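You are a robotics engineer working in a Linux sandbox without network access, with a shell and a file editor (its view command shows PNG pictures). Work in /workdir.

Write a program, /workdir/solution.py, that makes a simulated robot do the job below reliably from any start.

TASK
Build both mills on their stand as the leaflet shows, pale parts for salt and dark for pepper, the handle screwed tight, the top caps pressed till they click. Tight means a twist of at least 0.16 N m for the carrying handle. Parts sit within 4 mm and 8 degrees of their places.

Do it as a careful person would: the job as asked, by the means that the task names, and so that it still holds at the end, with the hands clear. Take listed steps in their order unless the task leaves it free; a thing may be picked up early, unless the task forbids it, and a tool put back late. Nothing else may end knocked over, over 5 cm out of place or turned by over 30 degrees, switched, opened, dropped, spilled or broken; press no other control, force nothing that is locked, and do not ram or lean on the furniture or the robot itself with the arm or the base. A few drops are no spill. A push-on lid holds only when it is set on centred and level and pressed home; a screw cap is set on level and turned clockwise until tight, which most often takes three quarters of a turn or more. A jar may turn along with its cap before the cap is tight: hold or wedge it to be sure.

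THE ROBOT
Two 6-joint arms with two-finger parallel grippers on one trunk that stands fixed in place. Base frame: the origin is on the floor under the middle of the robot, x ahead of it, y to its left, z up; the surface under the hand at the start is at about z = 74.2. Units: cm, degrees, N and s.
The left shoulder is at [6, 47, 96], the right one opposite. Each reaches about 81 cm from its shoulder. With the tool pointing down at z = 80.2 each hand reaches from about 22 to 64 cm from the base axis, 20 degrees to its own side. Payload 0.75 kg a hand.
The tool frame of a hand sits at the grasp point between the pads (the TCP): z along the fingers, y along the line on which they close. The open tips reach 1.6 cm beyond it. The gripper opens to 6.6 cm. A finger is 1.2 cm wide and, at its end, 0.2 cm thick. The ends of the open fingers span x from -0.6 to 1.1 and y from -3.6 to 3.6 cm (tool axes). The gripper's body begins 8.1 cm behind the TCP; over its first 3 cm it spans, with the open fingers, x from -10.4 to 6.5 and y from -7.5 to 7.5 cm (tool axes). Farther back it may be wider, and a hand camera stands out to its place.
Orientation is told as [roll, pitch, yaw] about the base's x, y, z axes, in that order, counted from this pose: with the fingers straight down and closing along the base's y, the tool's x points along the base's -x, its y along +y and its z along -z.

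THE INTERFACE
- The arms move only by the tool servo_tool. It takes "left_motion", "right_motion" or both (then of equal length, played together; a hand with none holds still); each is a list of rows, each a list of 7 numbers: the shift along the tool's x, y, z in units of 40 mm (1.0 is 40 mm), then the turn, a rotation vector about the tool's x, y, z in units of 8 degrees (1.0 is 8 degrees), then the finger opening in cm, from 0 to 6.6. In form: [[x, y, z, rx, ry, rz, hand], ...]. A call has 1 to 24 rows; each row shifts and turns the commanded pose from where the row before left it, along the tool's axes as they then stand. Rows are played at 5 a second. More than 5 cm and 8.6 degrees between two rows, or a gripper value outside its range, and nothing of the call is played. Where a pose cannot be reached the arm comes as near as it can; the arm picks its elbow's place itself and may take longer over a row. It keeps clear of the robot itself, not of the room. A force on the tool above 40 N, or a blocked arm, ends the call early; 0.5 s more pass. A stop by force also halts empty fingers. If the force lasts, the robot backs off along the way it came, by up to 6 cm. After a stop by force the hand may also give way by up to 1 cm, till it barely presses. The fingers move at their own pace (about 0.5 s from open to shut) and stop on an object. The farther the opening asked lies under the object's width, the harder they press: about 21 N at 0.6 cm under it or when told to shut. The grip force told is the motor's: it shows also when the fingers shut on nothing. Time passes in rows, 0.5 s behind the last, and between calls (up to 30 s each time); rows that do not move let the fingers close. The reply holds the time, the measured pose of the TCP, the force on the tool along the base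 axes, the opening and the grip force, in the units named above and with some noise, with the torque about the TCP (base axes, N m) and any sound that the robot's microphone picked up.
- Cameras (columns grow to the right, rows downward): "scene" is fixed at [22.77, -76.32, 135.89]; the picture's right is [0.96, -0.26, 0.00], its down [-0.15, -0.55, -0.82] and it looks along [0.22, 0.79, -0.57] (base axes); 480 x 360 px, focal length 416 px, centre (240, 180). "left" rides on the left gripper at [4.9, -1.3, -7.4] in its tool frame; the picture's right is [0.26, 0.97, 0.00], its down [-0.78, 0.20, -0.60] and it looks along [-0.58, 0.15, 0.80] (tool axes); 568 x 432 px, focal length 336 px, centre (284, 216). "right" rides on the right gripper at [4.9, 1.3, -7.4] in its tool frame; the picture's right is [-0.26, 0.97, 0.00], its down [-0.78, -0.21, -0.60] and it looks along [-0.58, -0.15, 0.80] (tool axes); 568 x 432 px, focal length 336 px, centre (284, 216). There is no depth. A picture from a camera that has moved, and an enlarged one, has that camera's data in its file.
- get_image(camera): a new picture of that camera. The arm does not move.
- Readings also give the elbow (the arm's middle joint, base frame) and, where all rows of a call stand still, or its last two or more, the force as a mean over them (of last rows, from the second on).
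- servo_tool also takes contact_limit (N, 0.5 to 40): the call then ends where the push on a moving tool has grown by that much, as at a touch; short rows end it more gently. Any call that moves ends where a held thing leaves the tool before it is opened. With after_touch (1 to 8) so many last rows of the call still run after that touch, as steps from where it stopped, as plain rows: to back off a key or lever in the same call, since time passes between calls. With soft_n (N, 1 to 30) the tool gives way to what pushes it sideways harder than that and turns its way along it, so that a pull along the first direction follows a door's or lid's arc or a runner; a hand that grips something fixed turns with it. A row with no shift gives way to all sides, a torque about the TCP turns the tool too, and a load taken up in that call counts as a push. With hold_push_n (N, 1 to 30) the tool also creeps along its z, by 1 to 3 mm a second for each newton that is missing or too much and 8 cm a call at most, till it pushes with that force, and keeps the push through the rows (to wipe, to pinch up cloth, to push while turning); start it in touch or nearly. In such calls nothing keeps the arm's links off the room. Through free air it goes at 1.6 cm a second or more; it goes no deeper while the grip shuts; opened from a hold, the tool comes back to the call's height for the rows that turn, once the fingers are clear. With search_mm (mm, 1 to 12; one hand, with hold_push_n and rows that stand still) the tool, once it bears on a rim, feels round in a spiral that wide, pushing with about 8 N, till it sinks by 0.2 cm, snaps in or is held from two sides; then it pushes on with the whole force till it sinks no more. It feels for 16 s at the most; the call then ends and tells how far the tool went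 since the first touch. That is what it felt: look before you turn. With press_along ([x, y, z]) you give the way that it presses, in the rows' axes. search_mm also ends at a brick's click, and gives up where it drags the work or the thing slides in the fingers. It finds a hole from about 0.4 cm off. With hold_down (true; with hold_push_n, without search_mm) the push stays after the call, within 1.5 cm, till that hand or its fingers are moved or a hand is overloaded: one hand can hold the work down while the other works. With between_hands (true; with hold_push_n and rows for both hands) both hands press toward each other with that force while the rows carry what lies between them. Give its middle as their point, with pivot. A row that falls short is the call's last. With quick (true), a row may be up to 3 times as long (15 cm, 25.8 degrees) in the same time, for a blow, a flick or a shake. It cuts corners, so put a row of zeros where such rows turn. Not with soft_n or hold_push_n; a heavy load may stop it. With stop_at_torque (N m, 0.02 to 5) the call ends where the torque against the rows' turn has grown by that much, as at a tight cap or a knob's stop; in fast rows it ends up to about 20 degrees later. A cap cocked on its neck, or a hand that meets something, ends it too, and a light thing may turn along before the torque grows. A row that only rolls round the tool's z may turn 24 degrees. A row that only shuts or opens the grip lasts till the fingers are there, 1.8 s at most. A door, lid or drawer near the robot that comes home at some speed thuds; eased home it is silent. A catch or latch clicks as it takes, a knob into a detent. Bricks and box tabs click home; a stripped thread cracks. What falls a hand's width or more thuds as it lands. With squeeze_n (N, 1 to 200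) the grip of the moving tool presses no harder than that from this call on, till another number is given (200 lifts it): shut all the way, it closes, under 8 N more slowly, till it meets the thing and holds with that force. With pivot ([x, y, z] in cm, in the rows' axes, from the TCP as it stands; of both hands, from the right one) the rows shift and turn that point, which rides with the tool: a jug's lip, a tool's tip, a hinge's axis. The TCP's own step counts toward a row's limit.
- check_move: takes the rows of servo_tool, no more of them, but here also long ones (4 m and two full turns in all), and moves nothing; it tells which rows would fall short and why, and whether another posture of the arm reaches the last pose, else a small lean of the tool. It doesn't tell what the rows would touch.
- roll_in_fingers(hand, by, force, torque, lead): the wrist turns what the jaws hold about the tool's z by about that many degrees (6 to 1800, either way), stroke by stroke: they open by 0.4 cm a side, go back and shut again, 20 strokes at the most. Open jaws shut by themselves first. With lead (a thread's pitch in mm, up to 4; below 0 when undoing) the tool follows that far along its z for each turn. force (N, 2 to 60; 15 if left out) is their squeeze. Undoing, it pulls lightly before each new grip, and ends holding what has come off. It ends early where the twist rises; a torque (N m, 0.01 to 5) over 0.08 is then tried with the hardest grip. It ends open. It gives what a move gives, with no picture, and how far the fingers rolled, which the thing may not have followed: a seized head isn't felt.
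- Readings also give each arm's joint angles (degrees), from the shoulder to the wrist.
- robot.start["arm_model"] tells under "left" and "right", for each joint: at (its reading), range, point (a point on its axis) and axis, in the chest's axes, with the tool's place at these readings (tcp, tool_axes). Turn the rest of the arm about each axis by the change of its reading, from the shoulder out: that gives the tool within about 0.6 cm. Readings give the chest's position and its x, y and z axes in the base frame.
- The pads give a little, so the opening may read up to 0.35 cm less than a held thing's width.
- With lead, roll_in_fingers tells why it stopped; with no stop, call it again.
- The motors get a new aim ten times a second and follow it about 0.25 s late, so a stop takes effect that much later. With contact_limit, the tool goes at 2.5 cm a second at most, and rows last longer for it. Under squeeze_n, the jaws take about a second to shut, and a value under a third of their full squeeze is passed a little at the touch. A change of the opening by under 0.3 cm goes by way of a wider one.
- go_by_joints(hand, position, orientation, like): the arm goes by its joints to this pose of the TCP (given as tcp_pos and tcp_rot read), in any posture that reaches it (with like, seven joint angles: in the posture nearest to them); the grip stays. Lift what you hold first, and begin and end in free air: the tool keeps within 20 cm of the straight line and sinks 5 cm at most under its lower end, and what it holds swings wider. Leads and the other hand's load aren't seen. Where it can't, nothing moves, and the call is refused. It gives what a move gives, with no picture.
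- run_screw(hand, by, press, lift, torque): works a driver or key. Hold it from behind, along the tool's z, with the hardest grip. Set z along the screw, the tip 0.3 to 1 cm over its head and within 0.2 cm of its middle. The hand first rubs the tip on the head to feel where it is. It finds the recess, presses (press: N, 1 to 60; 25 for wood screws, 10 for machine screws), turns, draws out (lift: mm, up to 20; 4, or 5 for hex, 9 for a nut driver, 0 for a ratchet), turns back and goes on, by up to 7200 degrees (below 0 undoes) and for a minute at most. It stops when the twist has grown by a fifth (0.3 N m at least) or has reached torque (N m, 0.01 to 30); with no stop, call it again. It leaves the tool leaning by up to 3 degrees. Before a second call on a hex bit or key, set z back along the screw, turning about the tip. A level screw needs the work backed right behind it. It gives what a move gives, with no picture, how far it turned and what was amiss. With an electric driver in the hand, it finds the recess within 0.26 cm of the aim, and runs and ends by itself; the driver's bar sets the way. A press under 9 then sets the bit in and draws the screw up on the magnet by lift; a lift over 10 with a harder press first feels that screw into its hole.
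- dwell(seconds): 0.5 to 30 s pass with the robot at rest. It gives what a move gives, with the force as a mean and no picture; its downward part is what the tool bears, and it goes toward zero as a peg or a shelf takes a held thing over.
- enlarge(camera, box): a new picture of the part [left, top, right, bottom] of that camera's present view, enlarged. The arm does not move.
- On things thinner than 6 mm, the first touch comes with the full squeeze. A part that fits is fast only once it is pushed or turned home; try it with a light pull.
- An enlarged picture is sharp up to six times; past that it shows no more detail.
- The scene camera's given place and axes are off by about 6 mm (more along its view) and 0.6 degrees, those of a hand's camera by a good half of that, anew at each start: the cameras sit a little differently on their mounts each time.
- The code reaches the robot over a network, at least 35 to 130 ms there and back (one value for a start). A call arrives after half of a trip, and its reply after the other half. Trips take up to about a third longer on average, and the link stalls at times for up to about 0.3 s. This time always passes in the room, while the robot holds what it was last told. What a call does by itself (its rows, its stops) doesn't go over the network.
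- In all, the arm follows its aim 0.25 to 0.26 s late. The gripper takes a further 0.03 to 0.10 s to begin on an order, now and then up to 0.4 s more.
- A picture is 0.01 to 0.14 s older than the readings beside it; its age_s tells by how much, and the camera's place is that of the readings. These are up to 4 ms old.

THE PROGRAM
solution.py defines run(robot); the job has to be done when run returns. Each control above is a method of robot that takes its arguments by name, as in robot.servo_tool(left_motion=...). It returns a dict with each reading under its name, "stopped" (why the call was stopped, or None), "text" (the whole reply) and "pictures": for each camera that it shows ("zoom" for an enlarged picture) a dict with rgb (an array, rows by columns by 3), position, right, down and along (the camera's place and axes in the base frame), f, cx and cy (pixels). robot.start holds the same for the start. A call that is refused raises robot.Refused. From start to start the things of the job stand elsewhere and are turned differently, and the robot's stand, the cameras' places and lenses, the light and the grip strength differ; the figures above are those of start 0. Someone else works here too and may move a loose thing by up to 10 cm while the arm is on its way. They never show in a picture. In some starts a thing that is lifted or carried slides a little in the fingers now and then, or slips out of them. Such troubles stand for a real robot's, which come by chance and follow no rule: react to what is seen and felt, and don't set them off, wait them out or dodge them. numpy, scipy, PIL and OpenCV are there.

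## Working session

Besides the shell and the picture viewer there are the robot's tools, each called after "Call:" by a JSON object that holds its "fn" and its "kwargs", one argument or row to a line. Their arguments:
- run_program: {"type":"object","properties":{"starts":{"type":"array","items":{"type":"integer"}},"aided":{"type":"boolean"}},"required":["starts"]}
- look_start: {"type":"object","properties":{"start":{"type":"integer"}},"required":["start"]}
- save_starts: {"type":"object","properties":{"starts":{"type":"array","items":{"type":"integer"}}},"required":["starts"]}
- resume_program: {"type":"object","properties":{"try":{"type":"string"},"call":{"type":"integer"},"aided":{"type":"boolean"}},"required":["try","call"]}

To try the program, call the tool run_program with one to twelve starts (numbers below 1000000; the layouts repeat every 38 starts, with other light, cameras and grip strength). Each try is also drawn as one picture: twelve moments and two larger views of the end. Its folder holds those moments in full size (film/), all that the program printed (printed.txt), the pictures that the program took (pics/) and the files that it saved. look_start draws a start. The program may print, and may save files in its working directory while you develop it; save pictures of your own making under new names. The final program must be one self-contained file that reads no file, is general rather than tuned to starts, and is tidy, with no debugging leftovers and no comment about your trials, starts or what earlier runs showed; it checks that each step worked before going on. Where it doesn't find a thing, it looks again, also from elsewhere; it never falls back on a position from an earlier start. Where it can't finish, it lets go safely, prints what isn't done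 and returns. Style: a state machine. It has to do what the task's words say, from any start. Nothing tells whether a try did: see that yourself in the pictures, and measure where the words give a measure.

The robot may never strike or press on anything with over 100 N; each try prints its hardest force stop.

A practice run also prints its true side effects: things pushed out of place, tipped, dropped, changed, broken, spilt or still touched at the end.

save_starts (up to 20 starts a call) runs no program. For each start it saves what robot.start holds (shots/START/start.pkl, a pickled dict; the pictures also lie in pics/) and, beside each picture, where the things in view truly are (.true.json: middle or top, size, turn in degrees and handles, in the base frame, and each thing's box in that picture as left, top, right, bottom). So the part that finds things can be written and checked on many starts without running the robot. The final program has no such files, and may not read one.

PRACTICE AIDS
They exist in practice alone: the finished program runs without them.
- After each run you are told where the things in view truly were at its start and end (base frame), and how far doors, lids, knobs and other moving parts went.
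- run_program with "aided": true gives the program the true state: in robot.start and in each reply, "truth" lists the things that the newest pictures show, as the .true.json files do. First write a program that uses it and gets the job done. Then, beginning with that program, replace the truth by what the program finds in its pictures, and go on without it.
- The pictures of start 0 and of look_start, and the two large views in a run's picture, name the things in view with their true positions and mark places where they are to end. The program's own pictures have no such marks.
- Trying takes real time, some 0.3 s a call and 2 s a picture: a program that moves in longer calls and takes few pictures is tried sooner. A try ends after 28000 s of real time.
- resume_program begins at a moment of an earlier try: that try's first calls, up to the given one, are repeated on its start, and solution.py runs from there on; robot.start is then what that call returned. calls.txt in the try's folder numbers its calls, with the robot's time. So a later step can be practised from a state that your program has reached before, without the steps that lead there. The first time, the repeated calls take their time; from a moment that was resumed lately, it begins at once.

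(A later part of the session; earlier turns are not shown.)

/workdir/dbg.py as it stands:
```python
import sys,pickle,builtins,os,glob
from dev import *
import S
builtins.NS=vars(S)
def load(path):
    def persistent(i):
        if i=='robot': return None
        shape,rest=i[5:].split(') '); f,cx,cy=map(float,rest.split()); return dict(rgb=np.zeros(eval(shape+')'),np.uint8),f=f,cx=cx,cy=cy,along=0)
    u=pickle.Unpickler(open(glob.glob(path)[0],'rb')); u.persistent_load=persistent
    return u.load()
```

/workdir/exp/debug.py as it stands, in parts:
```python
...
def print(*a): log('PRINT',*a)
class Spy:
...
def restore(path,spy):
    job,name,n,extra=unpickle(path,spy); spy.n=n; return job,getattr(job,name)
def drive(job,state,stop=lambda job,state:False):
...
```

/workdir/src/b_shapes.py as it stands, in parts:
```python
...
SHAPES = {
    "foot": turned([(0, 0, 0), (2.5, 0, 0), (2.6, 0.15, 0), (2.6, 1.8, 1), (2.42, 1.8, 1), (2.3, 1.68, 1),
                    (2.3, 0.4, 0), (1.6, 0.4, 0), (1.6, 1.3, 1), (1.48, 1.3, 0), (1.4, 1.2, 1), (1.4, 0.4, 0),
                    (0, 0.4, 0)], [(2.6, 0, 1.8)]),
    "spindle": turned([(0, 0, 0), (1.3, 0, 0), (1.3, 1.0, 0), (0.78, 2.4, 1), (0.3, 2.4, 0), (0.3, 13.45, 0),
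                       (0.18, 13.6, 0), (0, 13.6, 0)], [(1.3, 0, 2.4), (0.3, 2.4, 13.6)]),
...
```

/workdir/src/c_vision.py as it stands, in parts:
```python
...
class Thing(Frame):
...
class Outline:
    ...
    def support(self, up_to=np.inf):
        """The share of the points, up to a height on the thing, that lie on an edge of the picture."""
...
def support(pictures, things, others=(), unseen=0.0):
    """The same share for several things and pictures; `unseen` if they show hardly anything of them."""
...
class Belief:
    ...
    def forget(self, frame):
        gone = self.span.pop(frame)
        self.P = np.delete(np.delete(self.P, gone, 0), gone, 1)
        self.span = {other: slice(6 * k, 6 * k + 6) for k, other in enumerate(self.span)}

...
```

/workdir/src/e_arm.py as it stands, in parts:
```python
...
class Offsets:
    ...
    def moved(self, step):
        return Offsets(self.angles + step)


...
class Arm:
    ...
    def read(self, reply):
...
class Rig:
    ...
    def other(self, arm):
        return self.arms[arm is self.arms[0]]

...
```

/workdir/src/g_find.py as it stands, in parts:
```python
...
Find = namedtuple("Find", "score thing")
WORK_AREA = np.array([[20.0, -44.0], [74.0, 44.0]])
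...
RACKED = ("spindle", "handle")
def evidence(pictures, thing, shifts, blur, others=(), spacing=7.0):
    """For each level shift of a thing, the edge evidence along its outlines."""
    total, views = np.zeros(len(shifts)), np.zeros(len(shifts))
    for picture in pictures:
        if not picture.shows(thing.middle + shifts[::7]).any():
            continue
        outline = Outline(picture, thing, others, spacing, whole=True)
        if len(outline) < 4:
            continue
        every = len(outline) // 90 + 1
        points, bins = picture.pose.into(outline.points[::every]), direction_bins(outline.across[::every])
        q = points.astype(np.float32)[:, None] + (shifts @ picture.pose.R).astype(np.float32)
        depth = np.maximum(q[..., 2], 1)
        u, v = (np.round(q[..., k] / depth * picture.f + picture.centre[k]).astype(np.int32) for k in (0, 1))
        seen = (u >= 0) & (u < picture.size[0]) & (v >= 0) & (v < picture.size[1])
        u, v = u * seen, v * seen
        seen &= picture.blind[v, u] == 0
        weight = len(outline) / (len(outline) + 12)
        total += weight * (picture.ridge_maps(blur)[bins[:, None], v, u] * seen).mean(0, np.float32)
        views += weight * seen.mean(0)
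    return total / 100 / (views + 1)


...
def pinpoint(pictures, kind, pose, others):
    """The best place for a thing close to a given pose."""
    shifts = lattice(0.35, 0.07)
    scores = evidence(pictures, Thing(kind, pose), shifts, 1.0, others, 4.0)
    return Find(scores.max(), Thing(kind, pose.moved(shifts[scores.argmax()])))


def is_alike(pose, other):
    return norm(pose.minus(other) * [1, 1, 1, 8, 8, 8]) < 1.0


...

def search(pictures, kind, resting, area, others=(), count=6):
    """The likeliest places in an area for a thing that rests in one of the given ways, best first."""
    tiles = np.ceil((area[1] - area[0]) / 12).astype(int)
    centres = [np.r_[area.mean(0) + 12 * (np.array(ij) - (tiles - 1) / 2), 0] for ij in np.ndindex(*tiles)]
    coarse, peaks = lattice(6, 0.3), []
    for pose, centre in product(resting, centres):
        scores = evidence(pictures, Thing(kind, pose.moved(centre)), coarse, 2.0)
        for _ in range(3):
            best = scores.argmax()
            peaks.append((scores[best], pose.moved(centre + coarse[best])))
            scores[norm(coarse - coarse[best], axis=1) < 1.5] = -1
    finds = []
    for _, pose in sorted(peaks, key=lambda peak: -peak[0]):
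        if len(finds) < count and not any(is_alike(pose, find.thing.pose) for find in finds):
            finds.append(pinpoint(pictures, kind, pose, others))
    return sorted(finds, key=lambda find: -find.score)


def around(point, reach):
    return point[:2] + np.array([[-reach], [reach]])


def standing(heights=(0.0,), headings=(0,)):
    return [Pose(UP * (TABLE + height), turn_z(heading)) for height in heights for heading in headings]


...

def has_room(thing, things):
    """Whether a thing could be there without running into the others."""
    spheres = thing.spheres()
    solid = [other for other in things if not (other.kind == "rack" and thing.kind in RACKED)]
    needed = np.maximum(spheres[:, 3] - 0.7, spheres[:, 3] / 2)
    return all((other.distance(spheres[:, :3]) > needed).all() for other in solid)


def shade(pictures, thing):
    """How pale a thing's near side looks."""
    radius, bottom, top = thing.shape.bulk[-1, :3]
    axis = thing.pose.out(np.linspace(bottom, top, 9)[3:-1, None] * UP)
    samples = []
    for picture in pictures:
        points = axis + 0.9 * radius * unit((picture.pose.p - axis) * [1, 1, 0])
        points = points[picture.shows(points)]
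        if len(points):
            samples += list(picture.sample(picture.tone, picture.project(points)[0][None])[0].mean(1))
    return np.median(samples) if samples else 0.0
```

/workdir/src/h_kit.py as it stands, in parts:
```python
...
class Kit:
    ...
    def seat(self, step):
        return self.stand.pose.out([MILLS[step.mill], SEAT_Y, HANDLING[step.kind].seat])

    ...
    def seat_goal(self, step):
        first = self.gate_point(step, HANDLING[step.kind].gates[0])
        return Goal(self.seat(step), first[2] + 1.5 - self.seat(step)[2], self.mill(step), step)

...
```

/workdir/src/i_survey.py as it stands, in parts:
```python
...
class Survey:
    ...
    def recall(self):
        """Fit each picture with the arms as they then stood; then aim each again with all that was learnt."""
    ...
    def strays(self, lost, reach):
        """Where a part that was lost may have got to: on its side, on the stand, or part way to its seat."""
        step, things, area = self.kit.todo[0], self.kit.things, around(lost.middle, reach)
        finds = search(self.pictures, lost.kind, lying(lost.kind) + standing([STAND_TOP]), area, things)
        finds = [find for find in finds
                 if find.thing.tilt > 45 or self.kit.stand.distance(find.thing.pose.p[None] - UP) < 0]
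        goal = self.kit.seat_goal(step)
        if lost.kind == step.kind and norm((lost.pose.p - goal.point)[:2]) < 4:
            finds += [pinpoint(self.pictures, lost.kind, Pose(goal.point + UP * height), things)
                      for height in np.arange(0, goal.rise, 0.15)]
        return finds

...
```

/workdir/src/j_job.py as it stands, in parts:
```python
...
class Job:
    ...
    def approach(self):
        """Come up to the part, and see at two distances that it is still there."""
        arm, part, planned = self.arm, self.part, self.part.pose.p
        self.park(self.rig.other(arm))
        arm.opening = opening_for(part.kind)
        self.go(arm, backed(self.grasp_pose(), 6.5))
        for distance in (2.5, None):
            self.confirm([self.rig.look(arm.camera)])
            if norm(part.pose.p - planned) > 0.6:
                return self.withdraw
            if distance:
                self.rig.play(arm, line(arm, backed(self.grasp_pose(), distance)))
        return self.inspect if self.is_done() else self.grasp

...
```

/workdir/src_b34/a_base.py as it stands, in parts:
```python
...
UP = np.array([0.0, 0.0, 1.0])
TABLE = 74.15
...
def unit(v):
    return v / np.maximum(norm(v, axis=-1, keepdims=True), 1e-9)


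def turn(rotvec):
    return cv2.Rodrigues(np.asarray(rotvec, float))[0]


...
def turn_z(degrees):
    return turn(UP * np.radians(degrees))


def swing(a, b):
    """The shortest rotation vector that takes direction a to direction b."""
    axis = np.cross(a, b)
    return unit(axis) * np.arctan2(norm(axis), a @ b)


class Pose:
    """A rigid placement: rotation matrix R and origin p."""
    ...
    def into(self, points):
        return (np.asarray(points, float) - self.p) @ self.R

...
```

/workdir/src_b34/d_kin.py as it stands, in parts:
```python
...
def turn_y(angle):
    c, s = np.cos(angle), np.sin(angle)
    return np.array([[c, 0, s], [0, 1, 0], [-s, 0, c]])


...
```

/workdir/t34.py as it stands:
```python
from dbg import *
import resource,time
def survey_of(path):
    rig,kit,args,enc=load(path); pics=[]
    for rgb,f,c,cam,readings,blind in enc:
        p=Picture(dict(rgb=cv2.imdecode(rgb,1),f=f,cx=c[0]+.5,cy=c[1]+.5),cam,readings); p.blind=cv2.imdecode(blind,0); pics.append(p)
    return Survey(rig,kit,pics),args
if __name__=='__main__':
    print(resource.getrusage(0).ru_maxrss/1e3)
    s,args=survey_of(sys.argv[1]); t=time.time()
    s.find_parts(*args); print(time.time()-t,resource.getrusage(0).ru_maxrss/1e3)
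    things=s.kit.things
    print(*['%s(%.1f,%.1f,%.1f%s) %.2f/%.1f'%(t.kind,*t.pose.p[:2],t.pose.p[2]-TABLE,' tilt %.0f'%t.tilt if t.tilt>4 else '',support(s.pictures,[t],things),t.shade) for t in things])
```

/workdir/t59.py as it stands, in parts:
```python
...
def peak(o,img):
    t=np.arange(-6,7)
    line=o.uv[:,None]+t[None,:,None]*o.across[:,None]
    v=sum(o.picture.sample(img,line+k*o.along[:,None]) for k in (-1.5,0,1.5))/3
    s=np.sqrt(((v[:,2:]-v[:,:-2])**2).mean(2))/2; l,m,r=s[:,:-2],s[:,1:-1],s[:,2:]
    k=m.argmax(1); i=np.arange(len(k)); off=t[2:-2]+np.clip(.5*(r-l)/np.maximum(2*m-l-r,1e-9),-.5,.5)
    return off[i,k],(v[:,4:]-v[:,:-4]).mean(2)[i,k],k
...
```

View /workdir/tmp/m1.png

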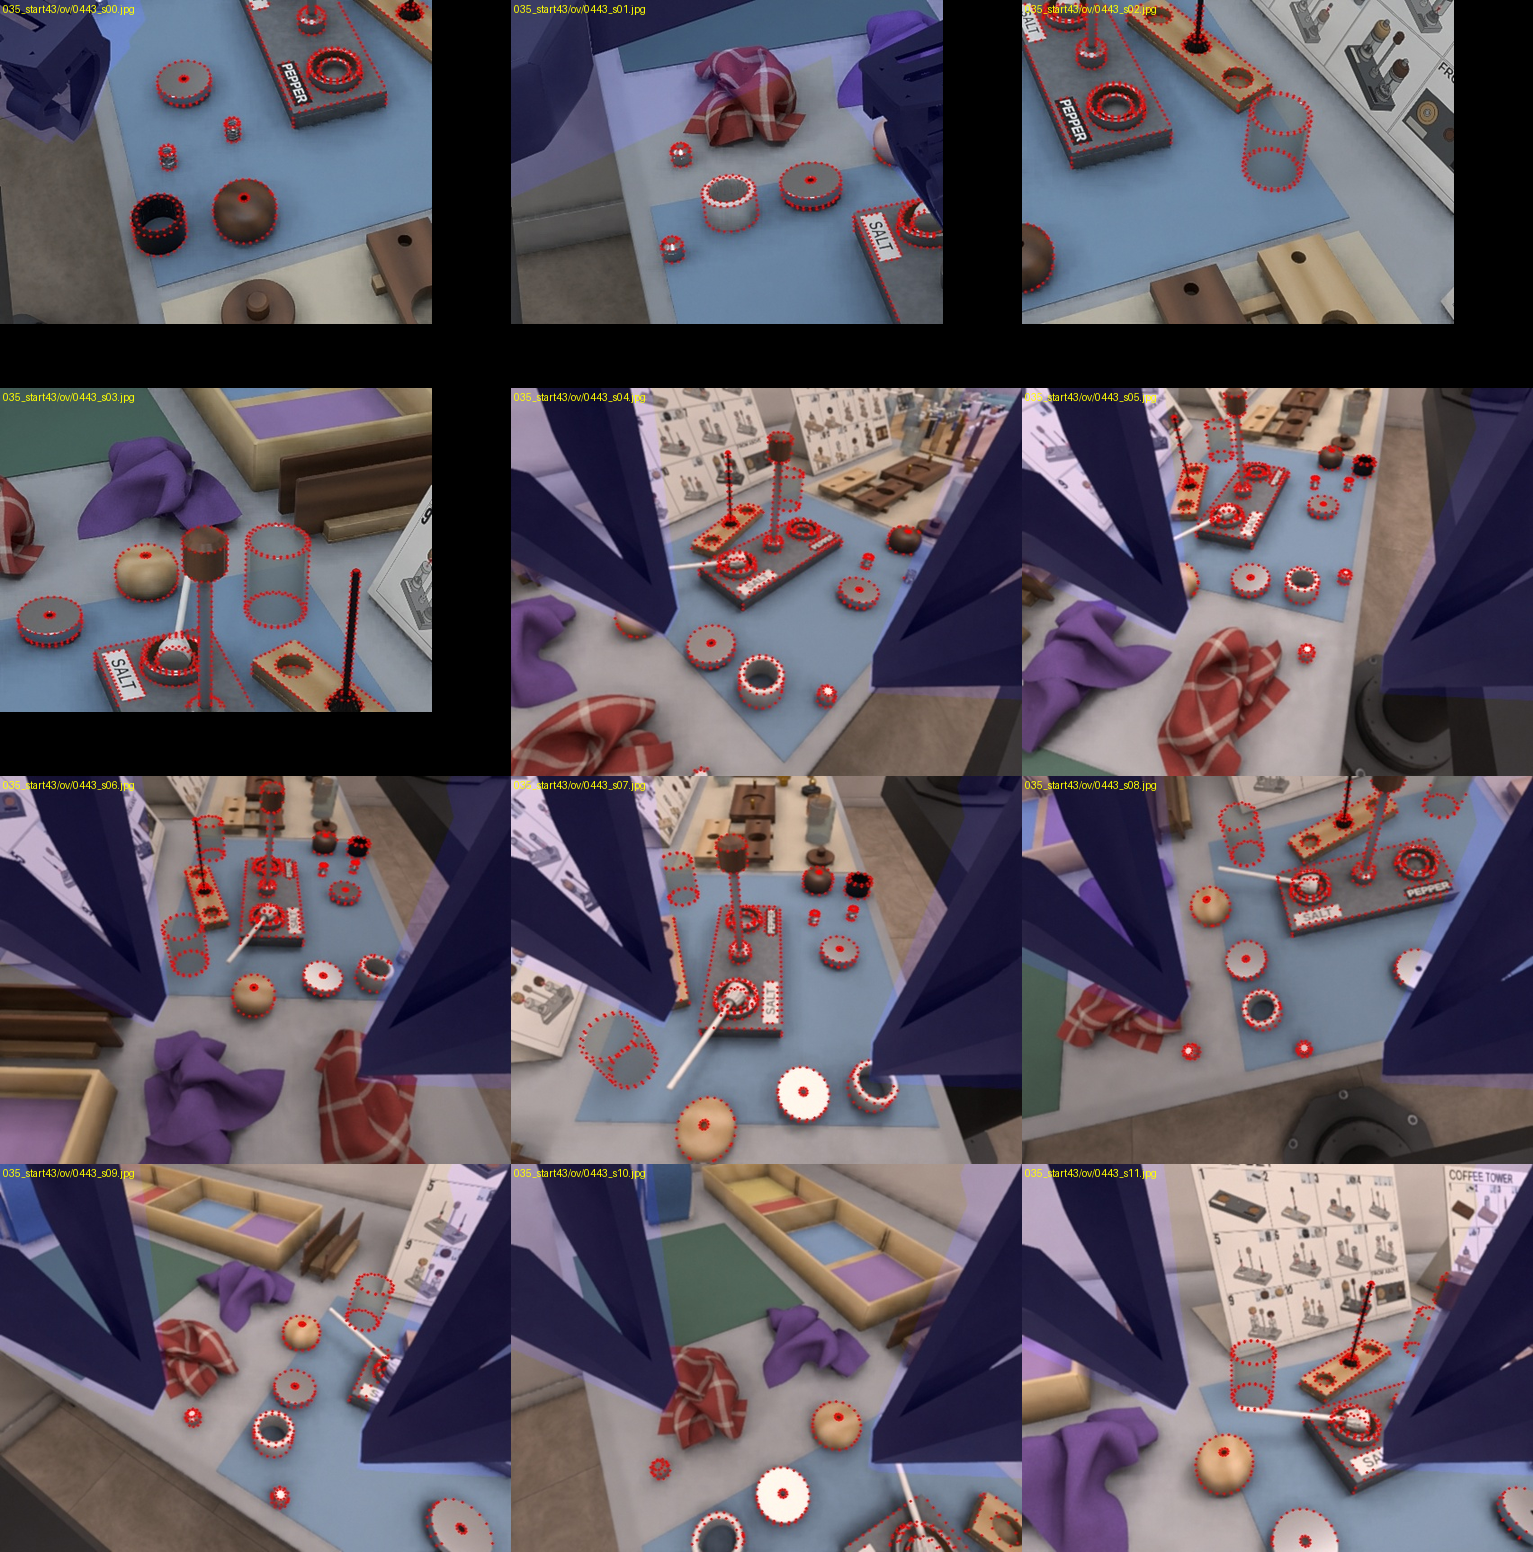

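```bash
cd /workdir && for f in runs/02[7-9]*/out.txt runs/03*/out.txt; do n=$(grep -c "PRINT Trouble" $f); if [ $n -gt 0 ]; then echo "$(dirname $f | cut -d/ -f2): $(grep 'PRINT Trouble' $f | sed 's/PRINT Trouble in //' | cut -c1-48 | uniq | head -5 | tr '\n' ';') $(grep END $f | tail -1 | cut -d' ' -f3)"; fi; done; ls runs | grep -c "^02[7-9]\|^03"
```

```text
027_start15: 'release': stopped in row 1 (left hand): the for;'approach': the ring is not seen where it should;'grasp': the cap slipped out; 0
027_start18: 'approach': the foot is not seen where it should;'approach': the spring is not seen where it shou;'choose': no hand can take the spring;'approach': stopped in row 13 (right hand): the ;'grasp': the fingers shut to 0.0 cm on the sprin; 11
027_start19: 'align': the handle is not seen clearly; 0
027_start2: 'approach': the cap is not seen where it should ; 0
027_start29: 'carry': stopped in row 9 (right hand): the held; 0
027_start30: 'approach': the ring is not seen where it should; 0
027_start33: 'approach': the spring is not seen where it shou; 0
027_start34: 'approach': the spring is not seen where it shou;'choose': no hand can take the spring; 11
027_start36: 'approach': the collar is not seen where it shou; 0
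027_start37: 'release': stopped in row 1 (left hand): the for;'grasp': the spindle slipped out; 0
029_start11: 'approach': the foot is not seen where it should; 0
029_start13: 'inspect': the head is not home; 0
029_start14: 'regrip': the handle is not seen where it should; 17
029_start16: 'inspect': the head is not home; 0
029_start18: 'carry': stopped in row 7 (right hand): the held;'inspect': the cap is not home;'release': the left arm falls short of its aim;'choose': no cap is found; 2
029_start20: 'inspect': the handle is not home; 0
029_start34: 'approach': the cap is not seen where it should ; 0
029_start8: 'choose': no barrel is found;'press': stopped in row 2 (right hand): the held;'inspect': the cap is not home; 1
031_start21: 'screw': the left arm falls short of its aim;'recover': the left arm falls short of its aim;'carry': stopped in row 11 (left hand): the held; 0
033_start22: 'approach': the head is not seen where it should;'carry': stopped in row 10 (right hand): the hel; 0
033_start23: 'approach': the barrel is not seen where it shou; 0
033_start27: 'inspect': the spindle is not seen where it shou;'choose': no spindle is found; 13
033_start32: 'approach': the foot is not seen where it should; 0
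033_start35: 'approach': the ring is not seen where it should;'press': the cap does not click;'press': the right arm falls short of its aim;'align': the cap is not seen clearly;'carry': stopped in row 13 (right hand): the for; 1
033_start46: 'grasp': the fingers shut to 0.1 cm on the spind;'choose': no hand can take the spindle; 13
034_start27: 'carry': stopped in row 9 (left hand): the held ;'carry': stopped in row 10 (left hand): the held; 0
034_start35: 'approach': the foot is not seen where it should; 0
034_start41: 'grasp': the fingers shut to 0.0 cm on the sprin;'inspect': the spring is not home; 0
034_start44: 'approach': the foot is not seen where it should; 0
034_start52: 'approach': the spindle is not seen where it sho;'choose': no spring is found; 11
034_start56: 'approach': the foot is not seen where it should; 0
034_start59: 'approach': the collar is not seen where it shou; 0
035_start39: 'approach': the barrel is not seen where it shou; 0
035_start43: 'carry': the spindle slipped out;'choose': no spindle is found; 14
035_start47: 'carry': stopped in row 8 (right hand): the held;'choose': no cap is found; 1
035_start50: 'approach': the spring is not seen where it shou; 0
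035_start53: 'approach': the spring is not seen where it shou; 0
57
```

```bash
cd /workdir && grep -n "PRINT" runs/035_start47/out.txt | head -3; n=$(grep -n "PRINT" runs/035_start47/out.txt | head -1 | cut -d: -f1); sed -n $((n-16)),$((n+3))p runs/035_start47/out.txt | cut -c1-330; grep -n "" runs/035_start47/calls.txt | sed -n 1,3p | cut -c1-200
```

```text
840:PRINT Trouble in 'carry': stopped in row 8 (right hand): the held thing left the tool; the commanded pose is now the measured one
1026:PRINT Trouble in 'carry': stopped in row 8 (right hand): the held thing left the tool; the commanded pose is now the measured one
1124:PRINT Trouble in 'choose': no cap is found
852 choose ('collar', 'pepper') t=1146 real=1729 cpu=136
   plan right collar [ 41.03 -14.79  74.12] lean 25 heading 73  []
852 approach ('collar', 'pepper') t=1146 real=1730 cpu=136
      play 853 l 16 err [-0.06 -0.07  0.07] [-0.25 -0.67  0.42  0.01 -0.69  0.28] F [5.9, -6.4, 3.5] M [-0.12, -0.26, -0.02] w 6.61 0.1
      play 854 r 10 err [ 0.04  0.33 -0.45] [ 0.25  0.85 -0.18  1.22 -0.8  -0.73] F [7.9, 7.0, -5.3] M [0.03, -0.26, -0.02] w 6.6 0.1
   see 855 x1 0.80 r collar:0.83(118) moved [ 0.07  0.08 -0.  ] tilt 0.1 true [41.7, -14.8, 75.0] tilt 0 err [-0.59  0.08 -0.08]
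      play 856 r 5 err [-0.11 -0.04 -0.08] [ 0.06  0.08 -0.06 -0.52  0.3   0.58] F [-6.6, -6.1, 4.0] M [-0.12, 0.22, 0.16] w 6.6 0.0
   see 857 x1 0.81 r collar:0.84(129) moved [ 0.    0.02 -0.  ] tilt 0.0 true [41.7, -14.8, 75.0] tilt 0 err [-0.59  0.11 -0.08]
857 grasp ('collar', 'pepper') t=1156 real=1744 cpu=138
      play 859 r 4 err [0.01 0.05 0.09] [ 0.03 -0.14  0.14  0.52 -0.21 -0.57] F [-6.7, -4.8, 5.6] M [-0.11, 0.22, 0.15] w 6.6 0.0
   settle 859 +0 [0.   0.05 0.09] -> [0.   0.05 0.09] [ 0.22 -0.2   0.05] True
      play 861 r 5 err [-0.05 -0.13 -0.22] [ 0.01  0.2   0.   -0.7   0.05  0.61] F [-0.9, 0.2, -8.2] M [0.15, -0.23, -0.13] w 5.05 25.0
861 carry ('collar', 'pepper') t=1163 real=1752 cpu=138
   !! 862 servo_tool stopped in row 8 (right hand): the held thing left the tool; the commanded pose is now the measured one None
   TEXT t: 1164.8 | left_tcp_pos: [24.96, 32.92, 104.43] | left_tcp_rot: [4.6, -18.0, -43.3] | left_ft_force: [-1.5, -0.5, -1.0] | left_ft_torque: [-0.12, -0.25, 0.01] | left_width: 6.61 | left_grasp_force: 0.0 | left_joint angles: [39.5, -35.6, 0.0, 126.5, -3.6, 71.0, -2.5] | left_elbow: [-3.71, 54.99, 123.93] | right_tcp_pos: 
      play 862 r 15 err [-10.82 -11.86  -3.42] [ -7.2  -29.21  56.64  21.97 -21.79 -49.22] F [1.4, 1.3, 4.9] M [-0.15, 0.19, 0.1] w 0.0 17.6
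PRINT Trouble in 'carry': stopped in row 8 (right hand): the held thing left the tool; the commanded pose is now the measured one
862 recover ('collar', 'pepper') t=1165 real=1755 cpu=138
      play 866 r 6 err [-0.19 -0.06 -0.75] [ 0.06  0.93 -0.12 -0.18  0.66  0.24] F [1.4, 1.5, -7.1] M [0.14, -0.14, -0.06] w 6.61 0.0
866 survey ('collar', 'pepper') t=1170 real=1761 cpu=138
1:1 2.8 s servo_tool
2:2 5.5 s servo_tool
3:3 5.6 s enlarge
```

```bash
cd /workdir && sed -n 1010,1030p runs/035_start47/out.txt | cut -c1-520; for f in runs/027_start29 runs/029_start18 runs/031_start21 runs/033_start22 runs/034_start27 runs/035_start47; do echo $f; grep -B4 "held thing left" $f/out.txt | grep "carry\|!!" | cut -c1-90; grep "TEXT" $f/out.txt | sed 's/.*left_tcp_pos: \([^|]*\)|.*right_tcp_pos: \([^|]*\)|.*/   L \1 R \2/' | head -3; done
```

```text
   plan right cap [ 27.39 -22.78  74.13] lean 20 heading 129  []
1039 approach ('cap', 'pepper') t=1417 real=2257 cpu=197
      play 1040 l 15 err [-0.37  0.06  0.24] [-0.79 -1.36  0.51  0.38 -0.13 -0.76] F [5.3, -5.7, 3.2] M [-0.2, -0.17, 0.0] w 6.6 0.0
      play 1041 r 14 err [-0.    0.28 -0.31] [ 0.32  0.49  0.15  0.8  -1.06 -0.67] F [6.7, 5.7, -5.5] M [-0.03, -0.27, -0.02] w 3.89 0.0
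   see 1042 x2 0.51 r cap:0.51(57) moved [-0.06  0.06 -0.  ] tilt 0.7 
      play 1043 r 5 err [-0.03 -0.01 -0.22] [-0.02  0.38  0.05  0.36 -0.29 -0.21] F [0.0, -0.4, 3.8] M [-0.01, -0.01, 0.05] w 3.89 0.0
   see 1044 x3 0.69 r cap:0.71(75) moved [-0.02  0.    0.01] tilt 4.2 
1044 grasp ('cap', 'pepper') t=1428 real=2271 cpu=197
      play 1046 r 3 err [ 0.19 -0.02  0.02] [-0.23  0.17 -0.45 -0.58  0.45  0.36] F [3.0, 1.2, 4.0] M [-0.08, 0.18, 0.12] w 3.89 0.0
      play 1047 r 2 err [-0.14  0.02 -0.08] [ 0.09  0.11  0.15  0.44 -0.08 -0.69] F [1.9, 1.7, 3.0] M [-0.04, -0.18, 0.04] w 3.89 0.0
   settle 1046 +1 [ 0.2  -0.02  0.02] -> [-0.14  0.03 -0.08] [0.08 0.05 0.42] True
      play 1049 r 5 err [-0.14 -0.04 -0.11] [ 0.03  0.12  0.18  0.25 -0.05 -0.31] F [-1.7, -0.6, -7.8] M [0.1, -0.23, -0.12] w 1.53 25.3
1049 carry ('cap', 'pepper') t=1435 real=2278 cpu=198
   !! 1050 servo_tool stopped in row 8 (right hand): the held thing left the tool; the commanded pose is now the measured one thud, thud, thud
   TEXT t: 1436.8 | left_tcp_pos: [24.67, 33.09, 104.67] | left_tcp_rot: [4.8, -18.0, -43.2] | left_ft_force: [1.9, -0.8, 2.9] | left_ft_torque: [0.15, 0.21, 0.02] | left_width: 6.6 | left_grasp_force: 0.0 | left_joint angles: [40.0, -36.4, 0.0, 126.5, -4.0, 71.7, -1.9] | left_elbow: [-3.76, 55.22, 123.56] | right_tcp_pos: [27.51, -21.99, 88.11] | right_tcp_rot: [-4.6, -15.9, 131.5] | right_ft_force: [7.6, 5.9, -2.3] | right_ft_torque: [-0.17, 0.15, 0.12] | right_width: 0.02 | right_grasp_force: 19.8 | right_joint 
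      play 1050 r 22 err [-25.22 -19.78  -5.98] [  -5.32  -52.62  100.01   23.92  -28.33 -103.63] F [7.6, 5.9, -2.3] M [-0.17, 0.15, 0.12] w 0.02 19.8
PRINT Trouble in 'carry': stopped in row 8 (right hand): the held thing left the tool; the commanded pose is now the measured one
1050 recover ('cap', 'pepper') t=1437 real=2282 cpu=198
      play 1054 r 6 err [-0.08 -0.21  0.31] [-0.29 -0.89  0.41  0.12  0.12 -0.07] F [-1.1, 1.0, -6.6] M [0.21, -0.16, -0.1] w 3.89 0.1
1054 survey ('cap', 'pepper') t=1442 real=2287 cpu=198
      play 1055 r 17 err [-0.22  0.03  0.26] [ 0.65 -0.84  0.13 -0.3  -0.04  0.68] F [6.8, 5.2, 4.6] M [0.2, -0.16, 0.05] w 6.57 0.0
runs/027_start29
673 carry ('head', 'pepper') t=995 real=1715 cpu=125
   !! 674 servo_tool stopped in row 9 (right hand): the held thing left the tool; the comm
PRINT Trouble in 'carry': stopped in row 9 (right hand): the held thing left the tool; the
   L [23.99, 33.13, 104.1]  R [52.05, -23.18, 94.33] 
runs/029_start18
74 carry ('handle', None) t=158 real=336 cpu=55
   !! 75 servo_tool stopped in row 7 (right hand): the held thing left the tool; the comma
PRINT Trouble in 'carry': stopped in row 7 (right hand): the held thing left the tool; the
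   L [24.38, 32.82, 104.25]  R [40.28, 8.7, 97.93] 
   L [48.89, 4.3, 91.33]  R [42.37, -6.04, 98.15] 
runs/031_start21
855 carry ('head', 'salt') t=1243 real=1602 cpu=156
   !! 856 servo_tool stopped in row 11 (left hand): the held thing left the tool; the comm
PRINT Trouble in 'carry': stopped in row 11 (left hand): the held thing left the tool; the
   L [52.87, -4.75, 92.19]  R [24.05, -33.2, 104.17] 
   L [50.94, -2.8, 91.22]  R [24.05, -33.2, 104.17] 
   L [53.06, 10.71, 91.5]  R [23.97, -33.36, 103.92] 
runs/033_start22
1162 carry ('head', 'pepper') t=1453 real=2233 cpu=164
   !! 1163 servo_tool stopped in row 10 (right hand): the held thing left the tool; the co
PRINT Trouble in 'carry': stopped in row 10 (right hand): the held thing left the tool; th
   L [23.88, 32.78, 104.17]  R [52.78, -9.28, 94.48] 
runs/034_start27
545 carry ('ring', 'salt') t=841 real=1239 cpu=123
   !! 546 servo_tool stopped in row 9 (left hand): the held thing left the tool; the comma
PRINT Trouble in 'carry': stopped in row 9 (left hand): the held thing left the tool; the 
844 carry ('head', 'salt') t=1274 real=1918 cpu=192
   !! 845 servo_tool stopped in row 10 (left hand): the held thing left the tool; the comm
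PRINT Trouble in 'carry': stopped in row 10 (left hand): the held thing left the tool; the
   L [30.91, 16.22, 96.05]  R [23.35, -33.58, 103.98] 
   L [37.24, 7.52, 93.81]  R [23.41, -33.55, 103.96] 
runs/035_start47
861 carry ('collar', 'pepper') t=1163 real=1752 cpu=138
   !! 862 servo_tool stopped in row 8 (right hand): the held thing left the tool; the comm
PRINT Trouble in 'carry': stopped in row 8 (right hand): the held thing left the tool; the
1049 carry ('cap', 'pepper') t=1435 real=2278 cpu=198
   !! 1050 servo_tool stopped in row 8 (right hand): the held thing left the tool; the com
PRINT Trouble in 'carry': stopped in row 8 (right hand): the held thing left the tool; the
   L [24.96, 32.92, 104.43]  R [41.61, -13.91, 91.4] 
   L [24.67, 33.09, 104.67]  R [27.51, -21.99, 88.11] 
```

```bash
cd /workdir && cp -r src src_b35 && cat > t73.py <<'EOF'
from t34 import *
from itertools import product
def nestle(pictures, kind, pose, others):
    half=UP*SHAPES[kind].height/2
    for blur, reach in ((2.0,1.0),(2.0,0.7),(2.0,0.4),(1.0,0.2),(1.0,0.1)):
        shifts=reach*np.array(list(product(np.linspace(-1,1,5),repeat=3)))
        tries=[]
        for a,b in product((0,-1,1),repeat=2):
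            tilted=pose@Pose(half,turn(np.array([a,b,0])*reach/max(half[2],3)))@Pose(-half)
            scores=evidence(pictures,Thing(kind,tilted),shifts,blur,others if blur<2 else (),4.0 if blur<2 else 7.0)
            tries.append((scores.max(),tilted.moved(shifts[scores.argmax()])))
        score,pose=max(tries,key=lambda t:t[0])
    return Find(score,Thing(kind,pose))
for f,true in (('runs/035_start43/ck/0443_surveypics.pkl',(52.0,8.9,78.3)),('runs/033_start27/ck/0494_surveypics.pkl',(49.3,-7.0,78.0))):
    s,(lost,reach,refuted)=survey_of(f); kit=s.kit
    earlier=kit.loose; kit.loose=[]
    for t in earlier: s.belief.forget(t)
    s.recall(); things=kit.things
    print(f,lost.pose.p,len(s.pictures))
    for heights,rises,step in (((1.3,2.6,3.9),(-10,10,30),8),((2.0,3.3,4.6),(-15,15),10),((1.5,3.0,4.5),(-8,8),8)):
        t0=time.time()
        resting=[Pose(UP*(TABLE+h),turn_z(hd)@turn_y(np.radians(90-r))) for h in heights for r in rises for hd in range(0,360,step)]
        S.pinpoint,old=nestle,S.pinpoint
        r=search(s.pictures,'spindle',resting,around(lost.middle,12),things,8)
        S.pinpoint=old
        print(heights,rises,len(resting),'%.0fs'%(time.time()-t0))
        for x in r: print('   %.3f'%x.score,x.thing.middle,'tilt %.0f'%x.thing.tilt,x.thing.middle-true,'sup %.2f'%support(s.pictures,[x.thing],things),flush=True)
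EOF
timeout 560 python3 t73.py
```

```text
runs/035_start43/ck/0443_surveypics.pkl [49.55  3.8  80.02] 20
(1.3, 2.6, 3.9) (-10, 10, 30) 405 89s
   0.341 [51.79  9.27 78.33] tilt 84 [-0.21  0.37  0.03] sup 0.82
   0.340 [51.79  9.27 78.33] tilt 84 [-0.21  0.37  0.03] sup 0.82
   0.340 [51.79  9.27 78.33] tilt 84 [-0.21  0.37  0.03] sup 0.82
   0.340 [51.79  9.27 78.33] tilt 84 [-0.21  0.37  0.03] sup 0.82
   0.331 [51.82  9.27 78.33] tilt 84 [-0.18  0.37  0.03] sup 0.80
   0.331 [51.77  9.27 78.38] tilt 84 [-0.23  0.37  0.08] sup 0.80
   0.331 [51.77  9.32 78.43] tilt 83 [-0.23  0.42  0.13] sup 0.80
   0.328 [51.8   9.36 78.37] tilt 84 [-0.2   0.46  0.07] sup 0.80
(2.0, 3.3, 4.6) (-15, 15) 216 56s
   0.338 [51.8   9.33 78.36] tilt 84 [-0.2   0.43  0.06] sup 0.81
   0.337 [51.8   9.33 78.36] tilt 84 [-0.2   0.43  0.06] sup 0.81
   0.337 [51.79  9.32 78.41] tilt 84 [-0.21  0.42  0.11] sup 0.81
   0.336 [51.8   9.33 78.36] tilt 84 [-0.2   0.43  0.06] sup 0.81
   0.336 [51.8   9.33 78.36] tilt 84 [-0.2   0.43  0.06] sup 0.81
   0.336 [51.8   9.28 78.36] tilt 83 [-0.2   0.38  0.06] sup 0.80
   0.336 [51.8   9.28 78.36] tilt 83 [-0.2   0.38  0.06] sup 0.80
   0.273 [51.65  8.98 78.36] tilt 85 [-0.35  0.08  0.06] sup 0.72
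(1.5, 3.0, 4.5) (-8, 8) 270 68s
   0.340 [51.81  9.31 78.35] tilt 85 [-0.19  0.41  0.05] sup 0.81
   0.339 [51.81  9.31 78.35] tilt 85 [-0.19  0.41  0.05] sup 0.81
   0.338 [51.81  9.36 78.4 ] tilt 84 [-0.19  0.46  0.1 ] sup 0.80
   0.337 [51.78  9.26 78.35] tilt 85 [-0.22  0.36  0.05] sup 0.82
   0.335 [51.81  9.31 78.35] tilt 85 [-0.19  0.41  0.05] sup 0.81
   0.335 [51.82  9.34 78.35] tilt 84 [-0.18  0.44  0.05] sup 0.80
   0.332 [51.78  9.31 78.35] tilt 85 [-0.22  0.41  0.05] sup 0.81
   0.227 [52.59 11.12 78.55] tilt 95 [0.59 2.22 0.25] sup 0.60
runs/033_start27/ck/0494_surveypics.pkl [49.47 -7.19 76.13] 20
(1.3, 2.6, 3.9) (-10, 10, 30) 405 105s
   0.237 [49.54 -6.54 78.08] tilt 88 [0.24 0.46 0.08] sup 0.74
   0.236 [49.54 -6.54 78.08] tilt 88 [0.24 0.46 0.08] sup 0.74
   0.233 [49.53 -6.58 78.07] tilt 88 [0.23 0.42 0.07] sup 0.72
   0.144 [43.78 -0.89 75.32] tilt 92 [-5.52  6.11 -2.68] sup 0.43
   0.121 [48.67 -8.86 78.18] tilt 91 [-0.63 -1.86  0.18] sup 0.51
   0.118 [43.83 -2.49 75.37] tilt 97 [-5.47  4.51 -2.63] sup 0.46
   0.107 [43.73 -1.24 75.47] tilt 91 [-5.57  5.76 -2.53] sup 0.39
   0.093 [43.48  4.76 75.72] tilt 99 [-5.82 11.76 -2.28] sup 0.40
(2.0, 3.3, 4.6) (-15, 15) 216 51s
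   0.238 [49.51 -6.62 78.06] tilt 89 [0.21 0.38 0.06] sup 0.74
   0.127 [43.6   4.49 75.34] tilt 95 [-5.7  11.49 -2.66] sup 0.45
   0.108 [43.8  -2.46 75.49] tilt 95 [-5.5   4.54 -2.51] sup 0.44
   0.098 [43.8  -2.46 75.54] tilt 96 [-5.5   4.54 -2.46] sup 0.43
   0.081 [43.7  -1.16 75.84] tilt 99 [-5.6   5.84 -2.16] sup 0.42
   0.081 [43.65 -1.16 75.89] tilt 99 [-5.65  5.84 -2.11] sup 0.42
   0.080 [43.65 -1.16 75.89] tilt 99 [-5.65  5.84 -2.11] sup 0.42
   0.072 [58.59  1.59 76.24] tilt 97 [ 9.29  8.59 -1.76] sup 0.39
(1.5, 3.0, 4.5) (-8, 8) 270 60s
   0.238 [49.52 -6.58 78.1 ] tilt 89 [0.22 0.42 0.1 ] sup 0.74
   0.238 [49.52 -6.58 78.1 ] tilt 89 [0.22 0.42 0.1 ] sup 0.74
   0.136 [43.83 -1.25 75.2 ] tilt 89 [-5.47  5.75 -2.8 ] sup 0.41
   0.125 [48.48 -9.43 78.15] tilt 92 [-0.82 -2.43  0.15] sup 0.52
   0.095 [43.48  4.75 75.7 ] tilt 99 [-5.82 11.75 -2.3 ] sup 0.41
   0.091 [43.78 -1.55 75.4 ] tilt 86 [-5.52  5.45 -2.6 ] sup 0.37
   0.090 [43.73 -2.4  75.55] tilt 95 [-5.57  4.6  -2.45] sup 0.42
   0.056 [58.93  2.15 76.1 ] tilt 101 [ 9.63  9.15 -1.9 ] sup 0.34
```

```bash
cd /workdir && diff -r src src_b35 && echo same
```

```text
same
```

```bash
cd /workdir && python3 - <<'EOF'
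import re
def sub(path, old, new):
    s=open(path).read(); assert s.count(old)==1,(path,old,s.count(old)); open(path,'w').write(s.replace(old,new))
sub('src/g_find.py','"""For each level shift of a thing, the edge evidence along its outlines."""','"""For each shift of a thing, the edge evidence along its outlines."""')
sub('src/g_find.py','''def is_alike(pose, other):''','''def nestle(pictures, kind, pose, others):
    """The best pose for a thing close to a given one, in height and slope too; so free a fit counts for less."""
    half = UP * SHAPES[kind].height / 2
    for blur, reach in ((2.0, 1.0), (2.0, 0.7), (2.0, 0.4), (1.0, 0.2), (1.0, 0.1)):
        shifts, tries = reach * np.array(list(product(np.linspace(-1, 1, 5), repeat=3))), []
        for tip in product((0, -1, 1), (0, -1, 1), (0,)):
            tipped = pose @ Pose(half, turn(np.array(tip) * reach / max(half[2], 4))) @ Pose(-half)
            scores = evidence(pictures, Thing(kind, tipped), shifts, blur, others if blur < 2 else (), 1 + 3 * blur)
            tries.append((scores.max(), tipped.moved(shifts[scores.argmax()])))
        score, pose = max(tries, key=lambda pair: pair[0])
    return Find(0.8 * score, Thing(kind, pose))


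def is_alike(pose, other):''')
sub('src/g_find.py','def search(pictures, kind, resting, area, others=(), count=6):','def search(pictures, kind, resting, area, others=(), count=6, refine=pinpoint):')
sub('src/g_find.py','''    finds = []
    for _, pose in sorted(peaks, key=lambda peak: -peak[0]):
        if len(finds) < count and not any(is_alike(pose, find.thing.pose) for find in finds):
            finds.append(pinpoint(pictures, kind, pose, others))''','''    finds = []
    for _, pose in sorted(peaks, key=lambda peak: -peak[0]):
        if len(finds) < count and not any(is_alike(pose, find.thing.pose) for find in finds):
            finds.append(refine(pictures, kind, pose, others))''')
sub('src/g_find.py','''def has_room(thing, things):
    """Whether a thing could be there without running into the others."""
    spheres = thing.spheres()
    solid = [other for other in things if not (other.kind == "rack" and thing.kind in RACKED)]
''','''def askew(kind):
    """Ways in which a part may lean on other things or lie across them."""
    tilts, step = ((50, 75, 100), 10) if kind in RACKED else ((25, 55, 90), 45)
    return [Pose(UP * (TABLE + height), turn_z(heading) @ turn_y(np.radians(tilt)))
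            for height, tilt, heading in product((1.5, 3.0, 4.5), tilts, range(0, 360, step))]


def has_room(thing, things):
    """Whether a thing could be there without running into the others."""
    spheres = thing.spheres()
    hollow = ("rack", "foot" if thing.tilt > 20 else None) if thing.kind in RACKED else ()
    solid = [other for other in things if other.kind not in hollow]
''')
sub('src/g_find.py','''        points = axis + 0.9 * radius * unit((picture.pose.p - axis) * [1, 1, 0])
''','''        points = axis + 0.9 * radius * unit(thing.pose.into(picture.pose.p) * [1, 1, 0]) @ thing.pose.R.T
''')
sub('src/i_survey.py','''        """Where a part that was lost may have got to: on its side, on the stand, or part way to its seat."""''','''        """Where a part that was lost may have got to: on its side, on the stand, askew, or part way to its seat."""''')
sub('src/i_survey.py','''        goal = self.kit.seat_goal(step)
        if lost.kind''','''        finds += [find for find in search(self.pictures, lost.kind, askew(lost.kind), area, things, 4, nestle)
                  if find.thing.tilt > 10]
        goal = self.kit.seat_goal(step)
        if lost.kind''')
sub('src/j_job.py','''                return self.withdraw
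            if distance:''','''                return self.withdraw
            if part.tilt > 45:
                self.facing = turn(swing(self.facing[:, 2], part.pose.axis)) @ self.facing
            if distance:''')
EOF
cat > exp/r36.py <<'EOF'
def run(robot):
    job,state=restore('/workdir/runs/035_start43/ck/0403_survey.pkl',Spy(robot))
    drive(job,state,lambda job,state:len(job.kit.todo)<14 or job.troubles>3)
EOF
ls runs/035_start43/ck/040* runs/033_start27/ck/045*; python3 build.py exp/debug.py exp/r36.py; sed -n 400,406p runs/035_start43/calls.txt
cat > t74.py <<'EOF'
from t34 import *
for f in sys.argv[1:]:
    s,(lost,reach,refuted)=survey_of(f); kit=s.kit
    earlier=kit.loose; kit.loose=[]
    for t in earlier: s.belief.forget(t)
    s.recall(); things=kit.things; t0=time.time()
    print(f,lost.kind,lost.pose.p)
    r=search(s.pictures,lost.kind,askew(lost.kind),around(lost.middle,12),things,4,nestle)
    for x in r: print('   askew %.3f'%x.score,x.thing.middle,'tilt %.0f'%x.thing.tilt,has_room(x.thing,things),'sup %.2f shade %.2f'%(support(s.pictures,[x.thing],things),shade(s.pictures,x.thing)))
    r=search(s.pictures,lost.kind,standing(),WORK_AREA,things,3)
    for x in r: print('   stand %.3f'%x.score,x.thing.middle,has_room(x.thing,things),'sup %.2f shade %.2f'%(support(s.pictures,[x.thing],things),shade(s.pictures,x.thing)))
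    print('   %.0fs'%(time.time()-t0),flush=True)
EOF
python3 -c "import dev"
(timeout 500 python3 t74.py runs/035_start43/ck/0443_surveypics.pkl $(ls runs/035_start47/ck/*surveypics.pkl | sed -n 2,3p) $(ls runs/035_start53/ck/*surveypics.pkl | sed -n 2p) > tmp/a.txt 2>&1 &) ; sleep 3; timeout 500 python3 t74.py runs/033_start27/ck/0494_surveypics.pkl $(ls runs/034_start27/ck/*surveypics.pkl | sed -n 2,3p) $(ls runs/034_start41/ck/*surveypics.pkl | sed -n 2p) $(ls runs/034_start44/ck/*surveypics.pkl | sed -n 2p); cat tmp/a.txt
```

```text
runs/033_start27/ck/0451_obs.pkl
runs/033_start27/ck/0451_recover.pkl
runs/033_start27/ck/0452_survey.pkl
runs/035_start43/ck/0403_survey.pkl
400 609.9 s dwell
401 610.8 s servo_tool
402 612.1 s servo_tool
403 613.9 s servo_tool
404 617.7 s servo_tool
405 617.7 s enlarge
406 617.8 s enlarge
runs/033_start27/ck/0494_surveypics.pkl spindle [49.47 -7.19 76.13]
   askew 0.144 [43.9  -1.14 75.07] tilt 92 False sup 0.50 shade 4.45
   askew 0.068 [43.65 -1.29 76.02] tilt 100 False sup 0.41 shade 4.47
   askew 0.067 [43.65 -0.94 75.92] tilt 100 False sup 0.43 shade 4.47
   askew 0.056 [58.65  1.61 76.22] tilt 97 True sup 0.37 shade 4.80
   stand 0.255 [49.14  7.98 80.95] False sup 0.73 shade 5.13
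   stand 0.041 [ 69.96 -11.91  80.95] True sup 0.35 shade 5.40
   stand 0.038 [ 69.61 -21.64  80.95] True sup 0.35 shade 4.94
   84s
runs/034_start27/ck/0591_surveypics.pkl ring [30.88 16.35 92.58]
   askew 0.085 [36.95  8.43 75.75] tilt 112 True sup 0.36 shade 5.26
   askew 0.084 [36.87  8.46 76.25] tilt 27 True sup 0.36 shade 5.16
   askew 0.083 [37.01  8.57 75.8 ] tilt 69 True sup 0.38 shade 5.21
   askew 0.078 [36.86  8.51 75.85] tilt 71 True sup 0.35 shade 5.19
   stand 0.306 [ 35.78 -20.21  75.55] True sup 0.70 shade 4.05
   stand 0.297 [38.02 14.05 75.55] True sup 0.65 shade 5.10
   stand 0.099 [ 51.91 -18.19  75.55] True sup 0.37 shade 4.53
   20s
runs/034_start27/ck/0890_surveypics.pkl head [36.91  8.75 91.22]
   askew 0.201 [39.14  7.98 75.65] tilt 79 True sup 0.60 shade 5.23
   askew 0.200 [39.14  7.58 75.6 ] tilt 114 True sup 0.58 shade 5.22
   askew 0.186 [39.17  7.91 75.65] tilt 85 True sup 0.58 shade 5.25
   askew 0.185 [39.27  7.6  75.55] tilt 111 True sup 0.56 shade 5.20
   stand 0.377 [ 51.54 -18.12  75.75] True sup 0.80 shade 4.49
   stand 0.335 [39.08  7.75 75.75] True sup 0.74 shade 4.86
   stand 0.135 [ 35.78 -27.79  75.75] True sup 0.42 shade 4.73
   26s
runs/034_start41/ck/0680_surveypics.pkl spring [37.94 -8.89 73.95]
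   askew 0.166 [45.79  2.04 76.55] tilt 93 False sup 0.61 shade 5.27
   askew 0.165 [45.79  1.49 76.65] tilt 94 False sup 0.66 shade 5.28
   askew 0.154 [ 45.74 -11.51  76.55] tilt 83 False sup 0.63 shade 5.23
   askew 0.140 [ 45.34 -11.29  76.57] tilt 55 False sup 0.62 shade 4.87
   stand 0.161 [ 66.55 -28.92  75.15] True sup 0.55 shade 4.97
   stand 0.158 [ 65.12 -11.05  75.15] True sup 0.57 shade 4.80
   stand 0.138 [50.88 18.78 75.15] True sup 0.50 shade 4.96
   16s
runs/034_start44/ck/0383_surveypics.pkl foot [32.03  5.41 74.11]
   askew 0.201 [23.13  5.11 75.3 ] tilt 86 True sup 0.61 shade 5.22
   askew 0.192 [23.13  3.06 74.85] tilt 86 True sup 0.60 shade 5.22
   askew 0.184 [23.13  6.76 75.25] tilt 87 True sup 0.55 shade 5.20
   askew 0.179 [23.13  7.36 75.45] tilt 86 True sup 0.55 shade 5.22
   stand 0.229 [34.05 10.47 75.05] True sup 0.56 shade 4.88
   stand 0.150 [27.91 -2.96 75.05] True sup 0.52 shade 4.72
   stand 0.120 [38.85 19.01 75.05] True sup 0.32 shade 5.07
   21s
runs/035_start43/ck/0443_surveypics.pkl spindle [49.55  3.8  80.02]
   askew 0.271 [51.8   9.3  78.37] tilt 84 True sup 0.80 shade 5.49
   askew 0.271 [51.8   9.33 78.36] tilt 84 True sup 0.81 shade 5.49
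   askew 0.269 [51.8   9.33 78.36] tilt 84 True sup 0.81 shade 5.49
   askew 0.269 [51.8   9.28 78.36] tilt 84 True sup 0.81 shade 5.49
   stand 0.171 [60.48 -3.86 80.95] True sup 0.56 shade 3.95
   stand 0.051 [39.91 24.32 80.95] True sup 0.34 shade 4.96
   stand 0.042 [73.28  0.4  80.95] True sup 0.29 shade 5.30
   83s
runs/035_start47/ck/0909_surveypics.pkl collar [ 41.05 -14.74  88.74]
   askew 0.157 [ 52.12 -11.87  76.05] tilt 124 True sup 0.51 shade 4.51
   askew 0.131 [51.71 -3.11 77.13] tilt 10 False sup 0.61 shade 4.44
   askew 0.121 [51.56 -2.5  77.48] tilt 15 False sup 0.53 shade 4.49
   askew 0.115 [51.8  -2.67 77.18] tilt 11 False sup 0.54 shade 4.45
   stand 0.308 [ 40.95 -14.45  74.95] True sup 0.71 shade 4.70
   stand 0.141 [ 52.72 -12.12  74.95] True sup 0.43 shade 4.07
   stand 0.111 [ 34.95 -22.68  74.95] True sup 0.41 shade 4.52
   25s
runs/035_start47/ck/1097_surveypics.pkl cap [ 27.35 -22.68  86.18]
   askew 0.183 [ 34.82 -22.98  76.22] tilt 2 True sup 0.59 shade 4.10
   askew 0.182 [ 34.77 -22.86  76.27] tilt 2 True sup 0.57 shade 4.05
   askew 0.182 [ 34.77 -22.93  76.27] tilt 5 True sup 0.59 shade 4.05
   askew 0.177 [ 34.81 -22.97  76.22] tilt 6 True sup 0.59 shade 4.10
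   stand 0.131 [ 34.81 -22.91  75.  ] True sup 0.46 shade 4.15
   stand 0.075 [ 54.38 -40.16  75.  ] True sup 0.36 shade 4.12
   stand 0.066 [ 44.8  -40.11  75.  ] True sup 0.36 shade 4.13
   14s
runs/035_start53/ck/0591_surveypics.pkl spring [30.19 -2.38 74.83]
   askew 0.141 [30.25  1.85 74.95] tilt 107 True sup 0.50 shade 5.17
   askew 0.138 [30.24  1.86 74.95] tilt 107 True sup 0.51 shade 5.19
   askew 0.119 [ 28.29 -12.14  75.2 ] tilt 73 True sup 0.54 shade 4.81
   askew 0.115 [30.34  1.61 74.85] tilt 71 True sup 0.49 shade 5.17
   stand 0.281 [ 28.35 -12.19  75.15] True sup 0.67 shade 4.76
   stand 0.169 [30.23  1.82 75.15] True sup 0.52 shade 4.78
   stand 0.108 [37.52 18.71 75.15] True sup 0.46 shade 5.06
   14s
```

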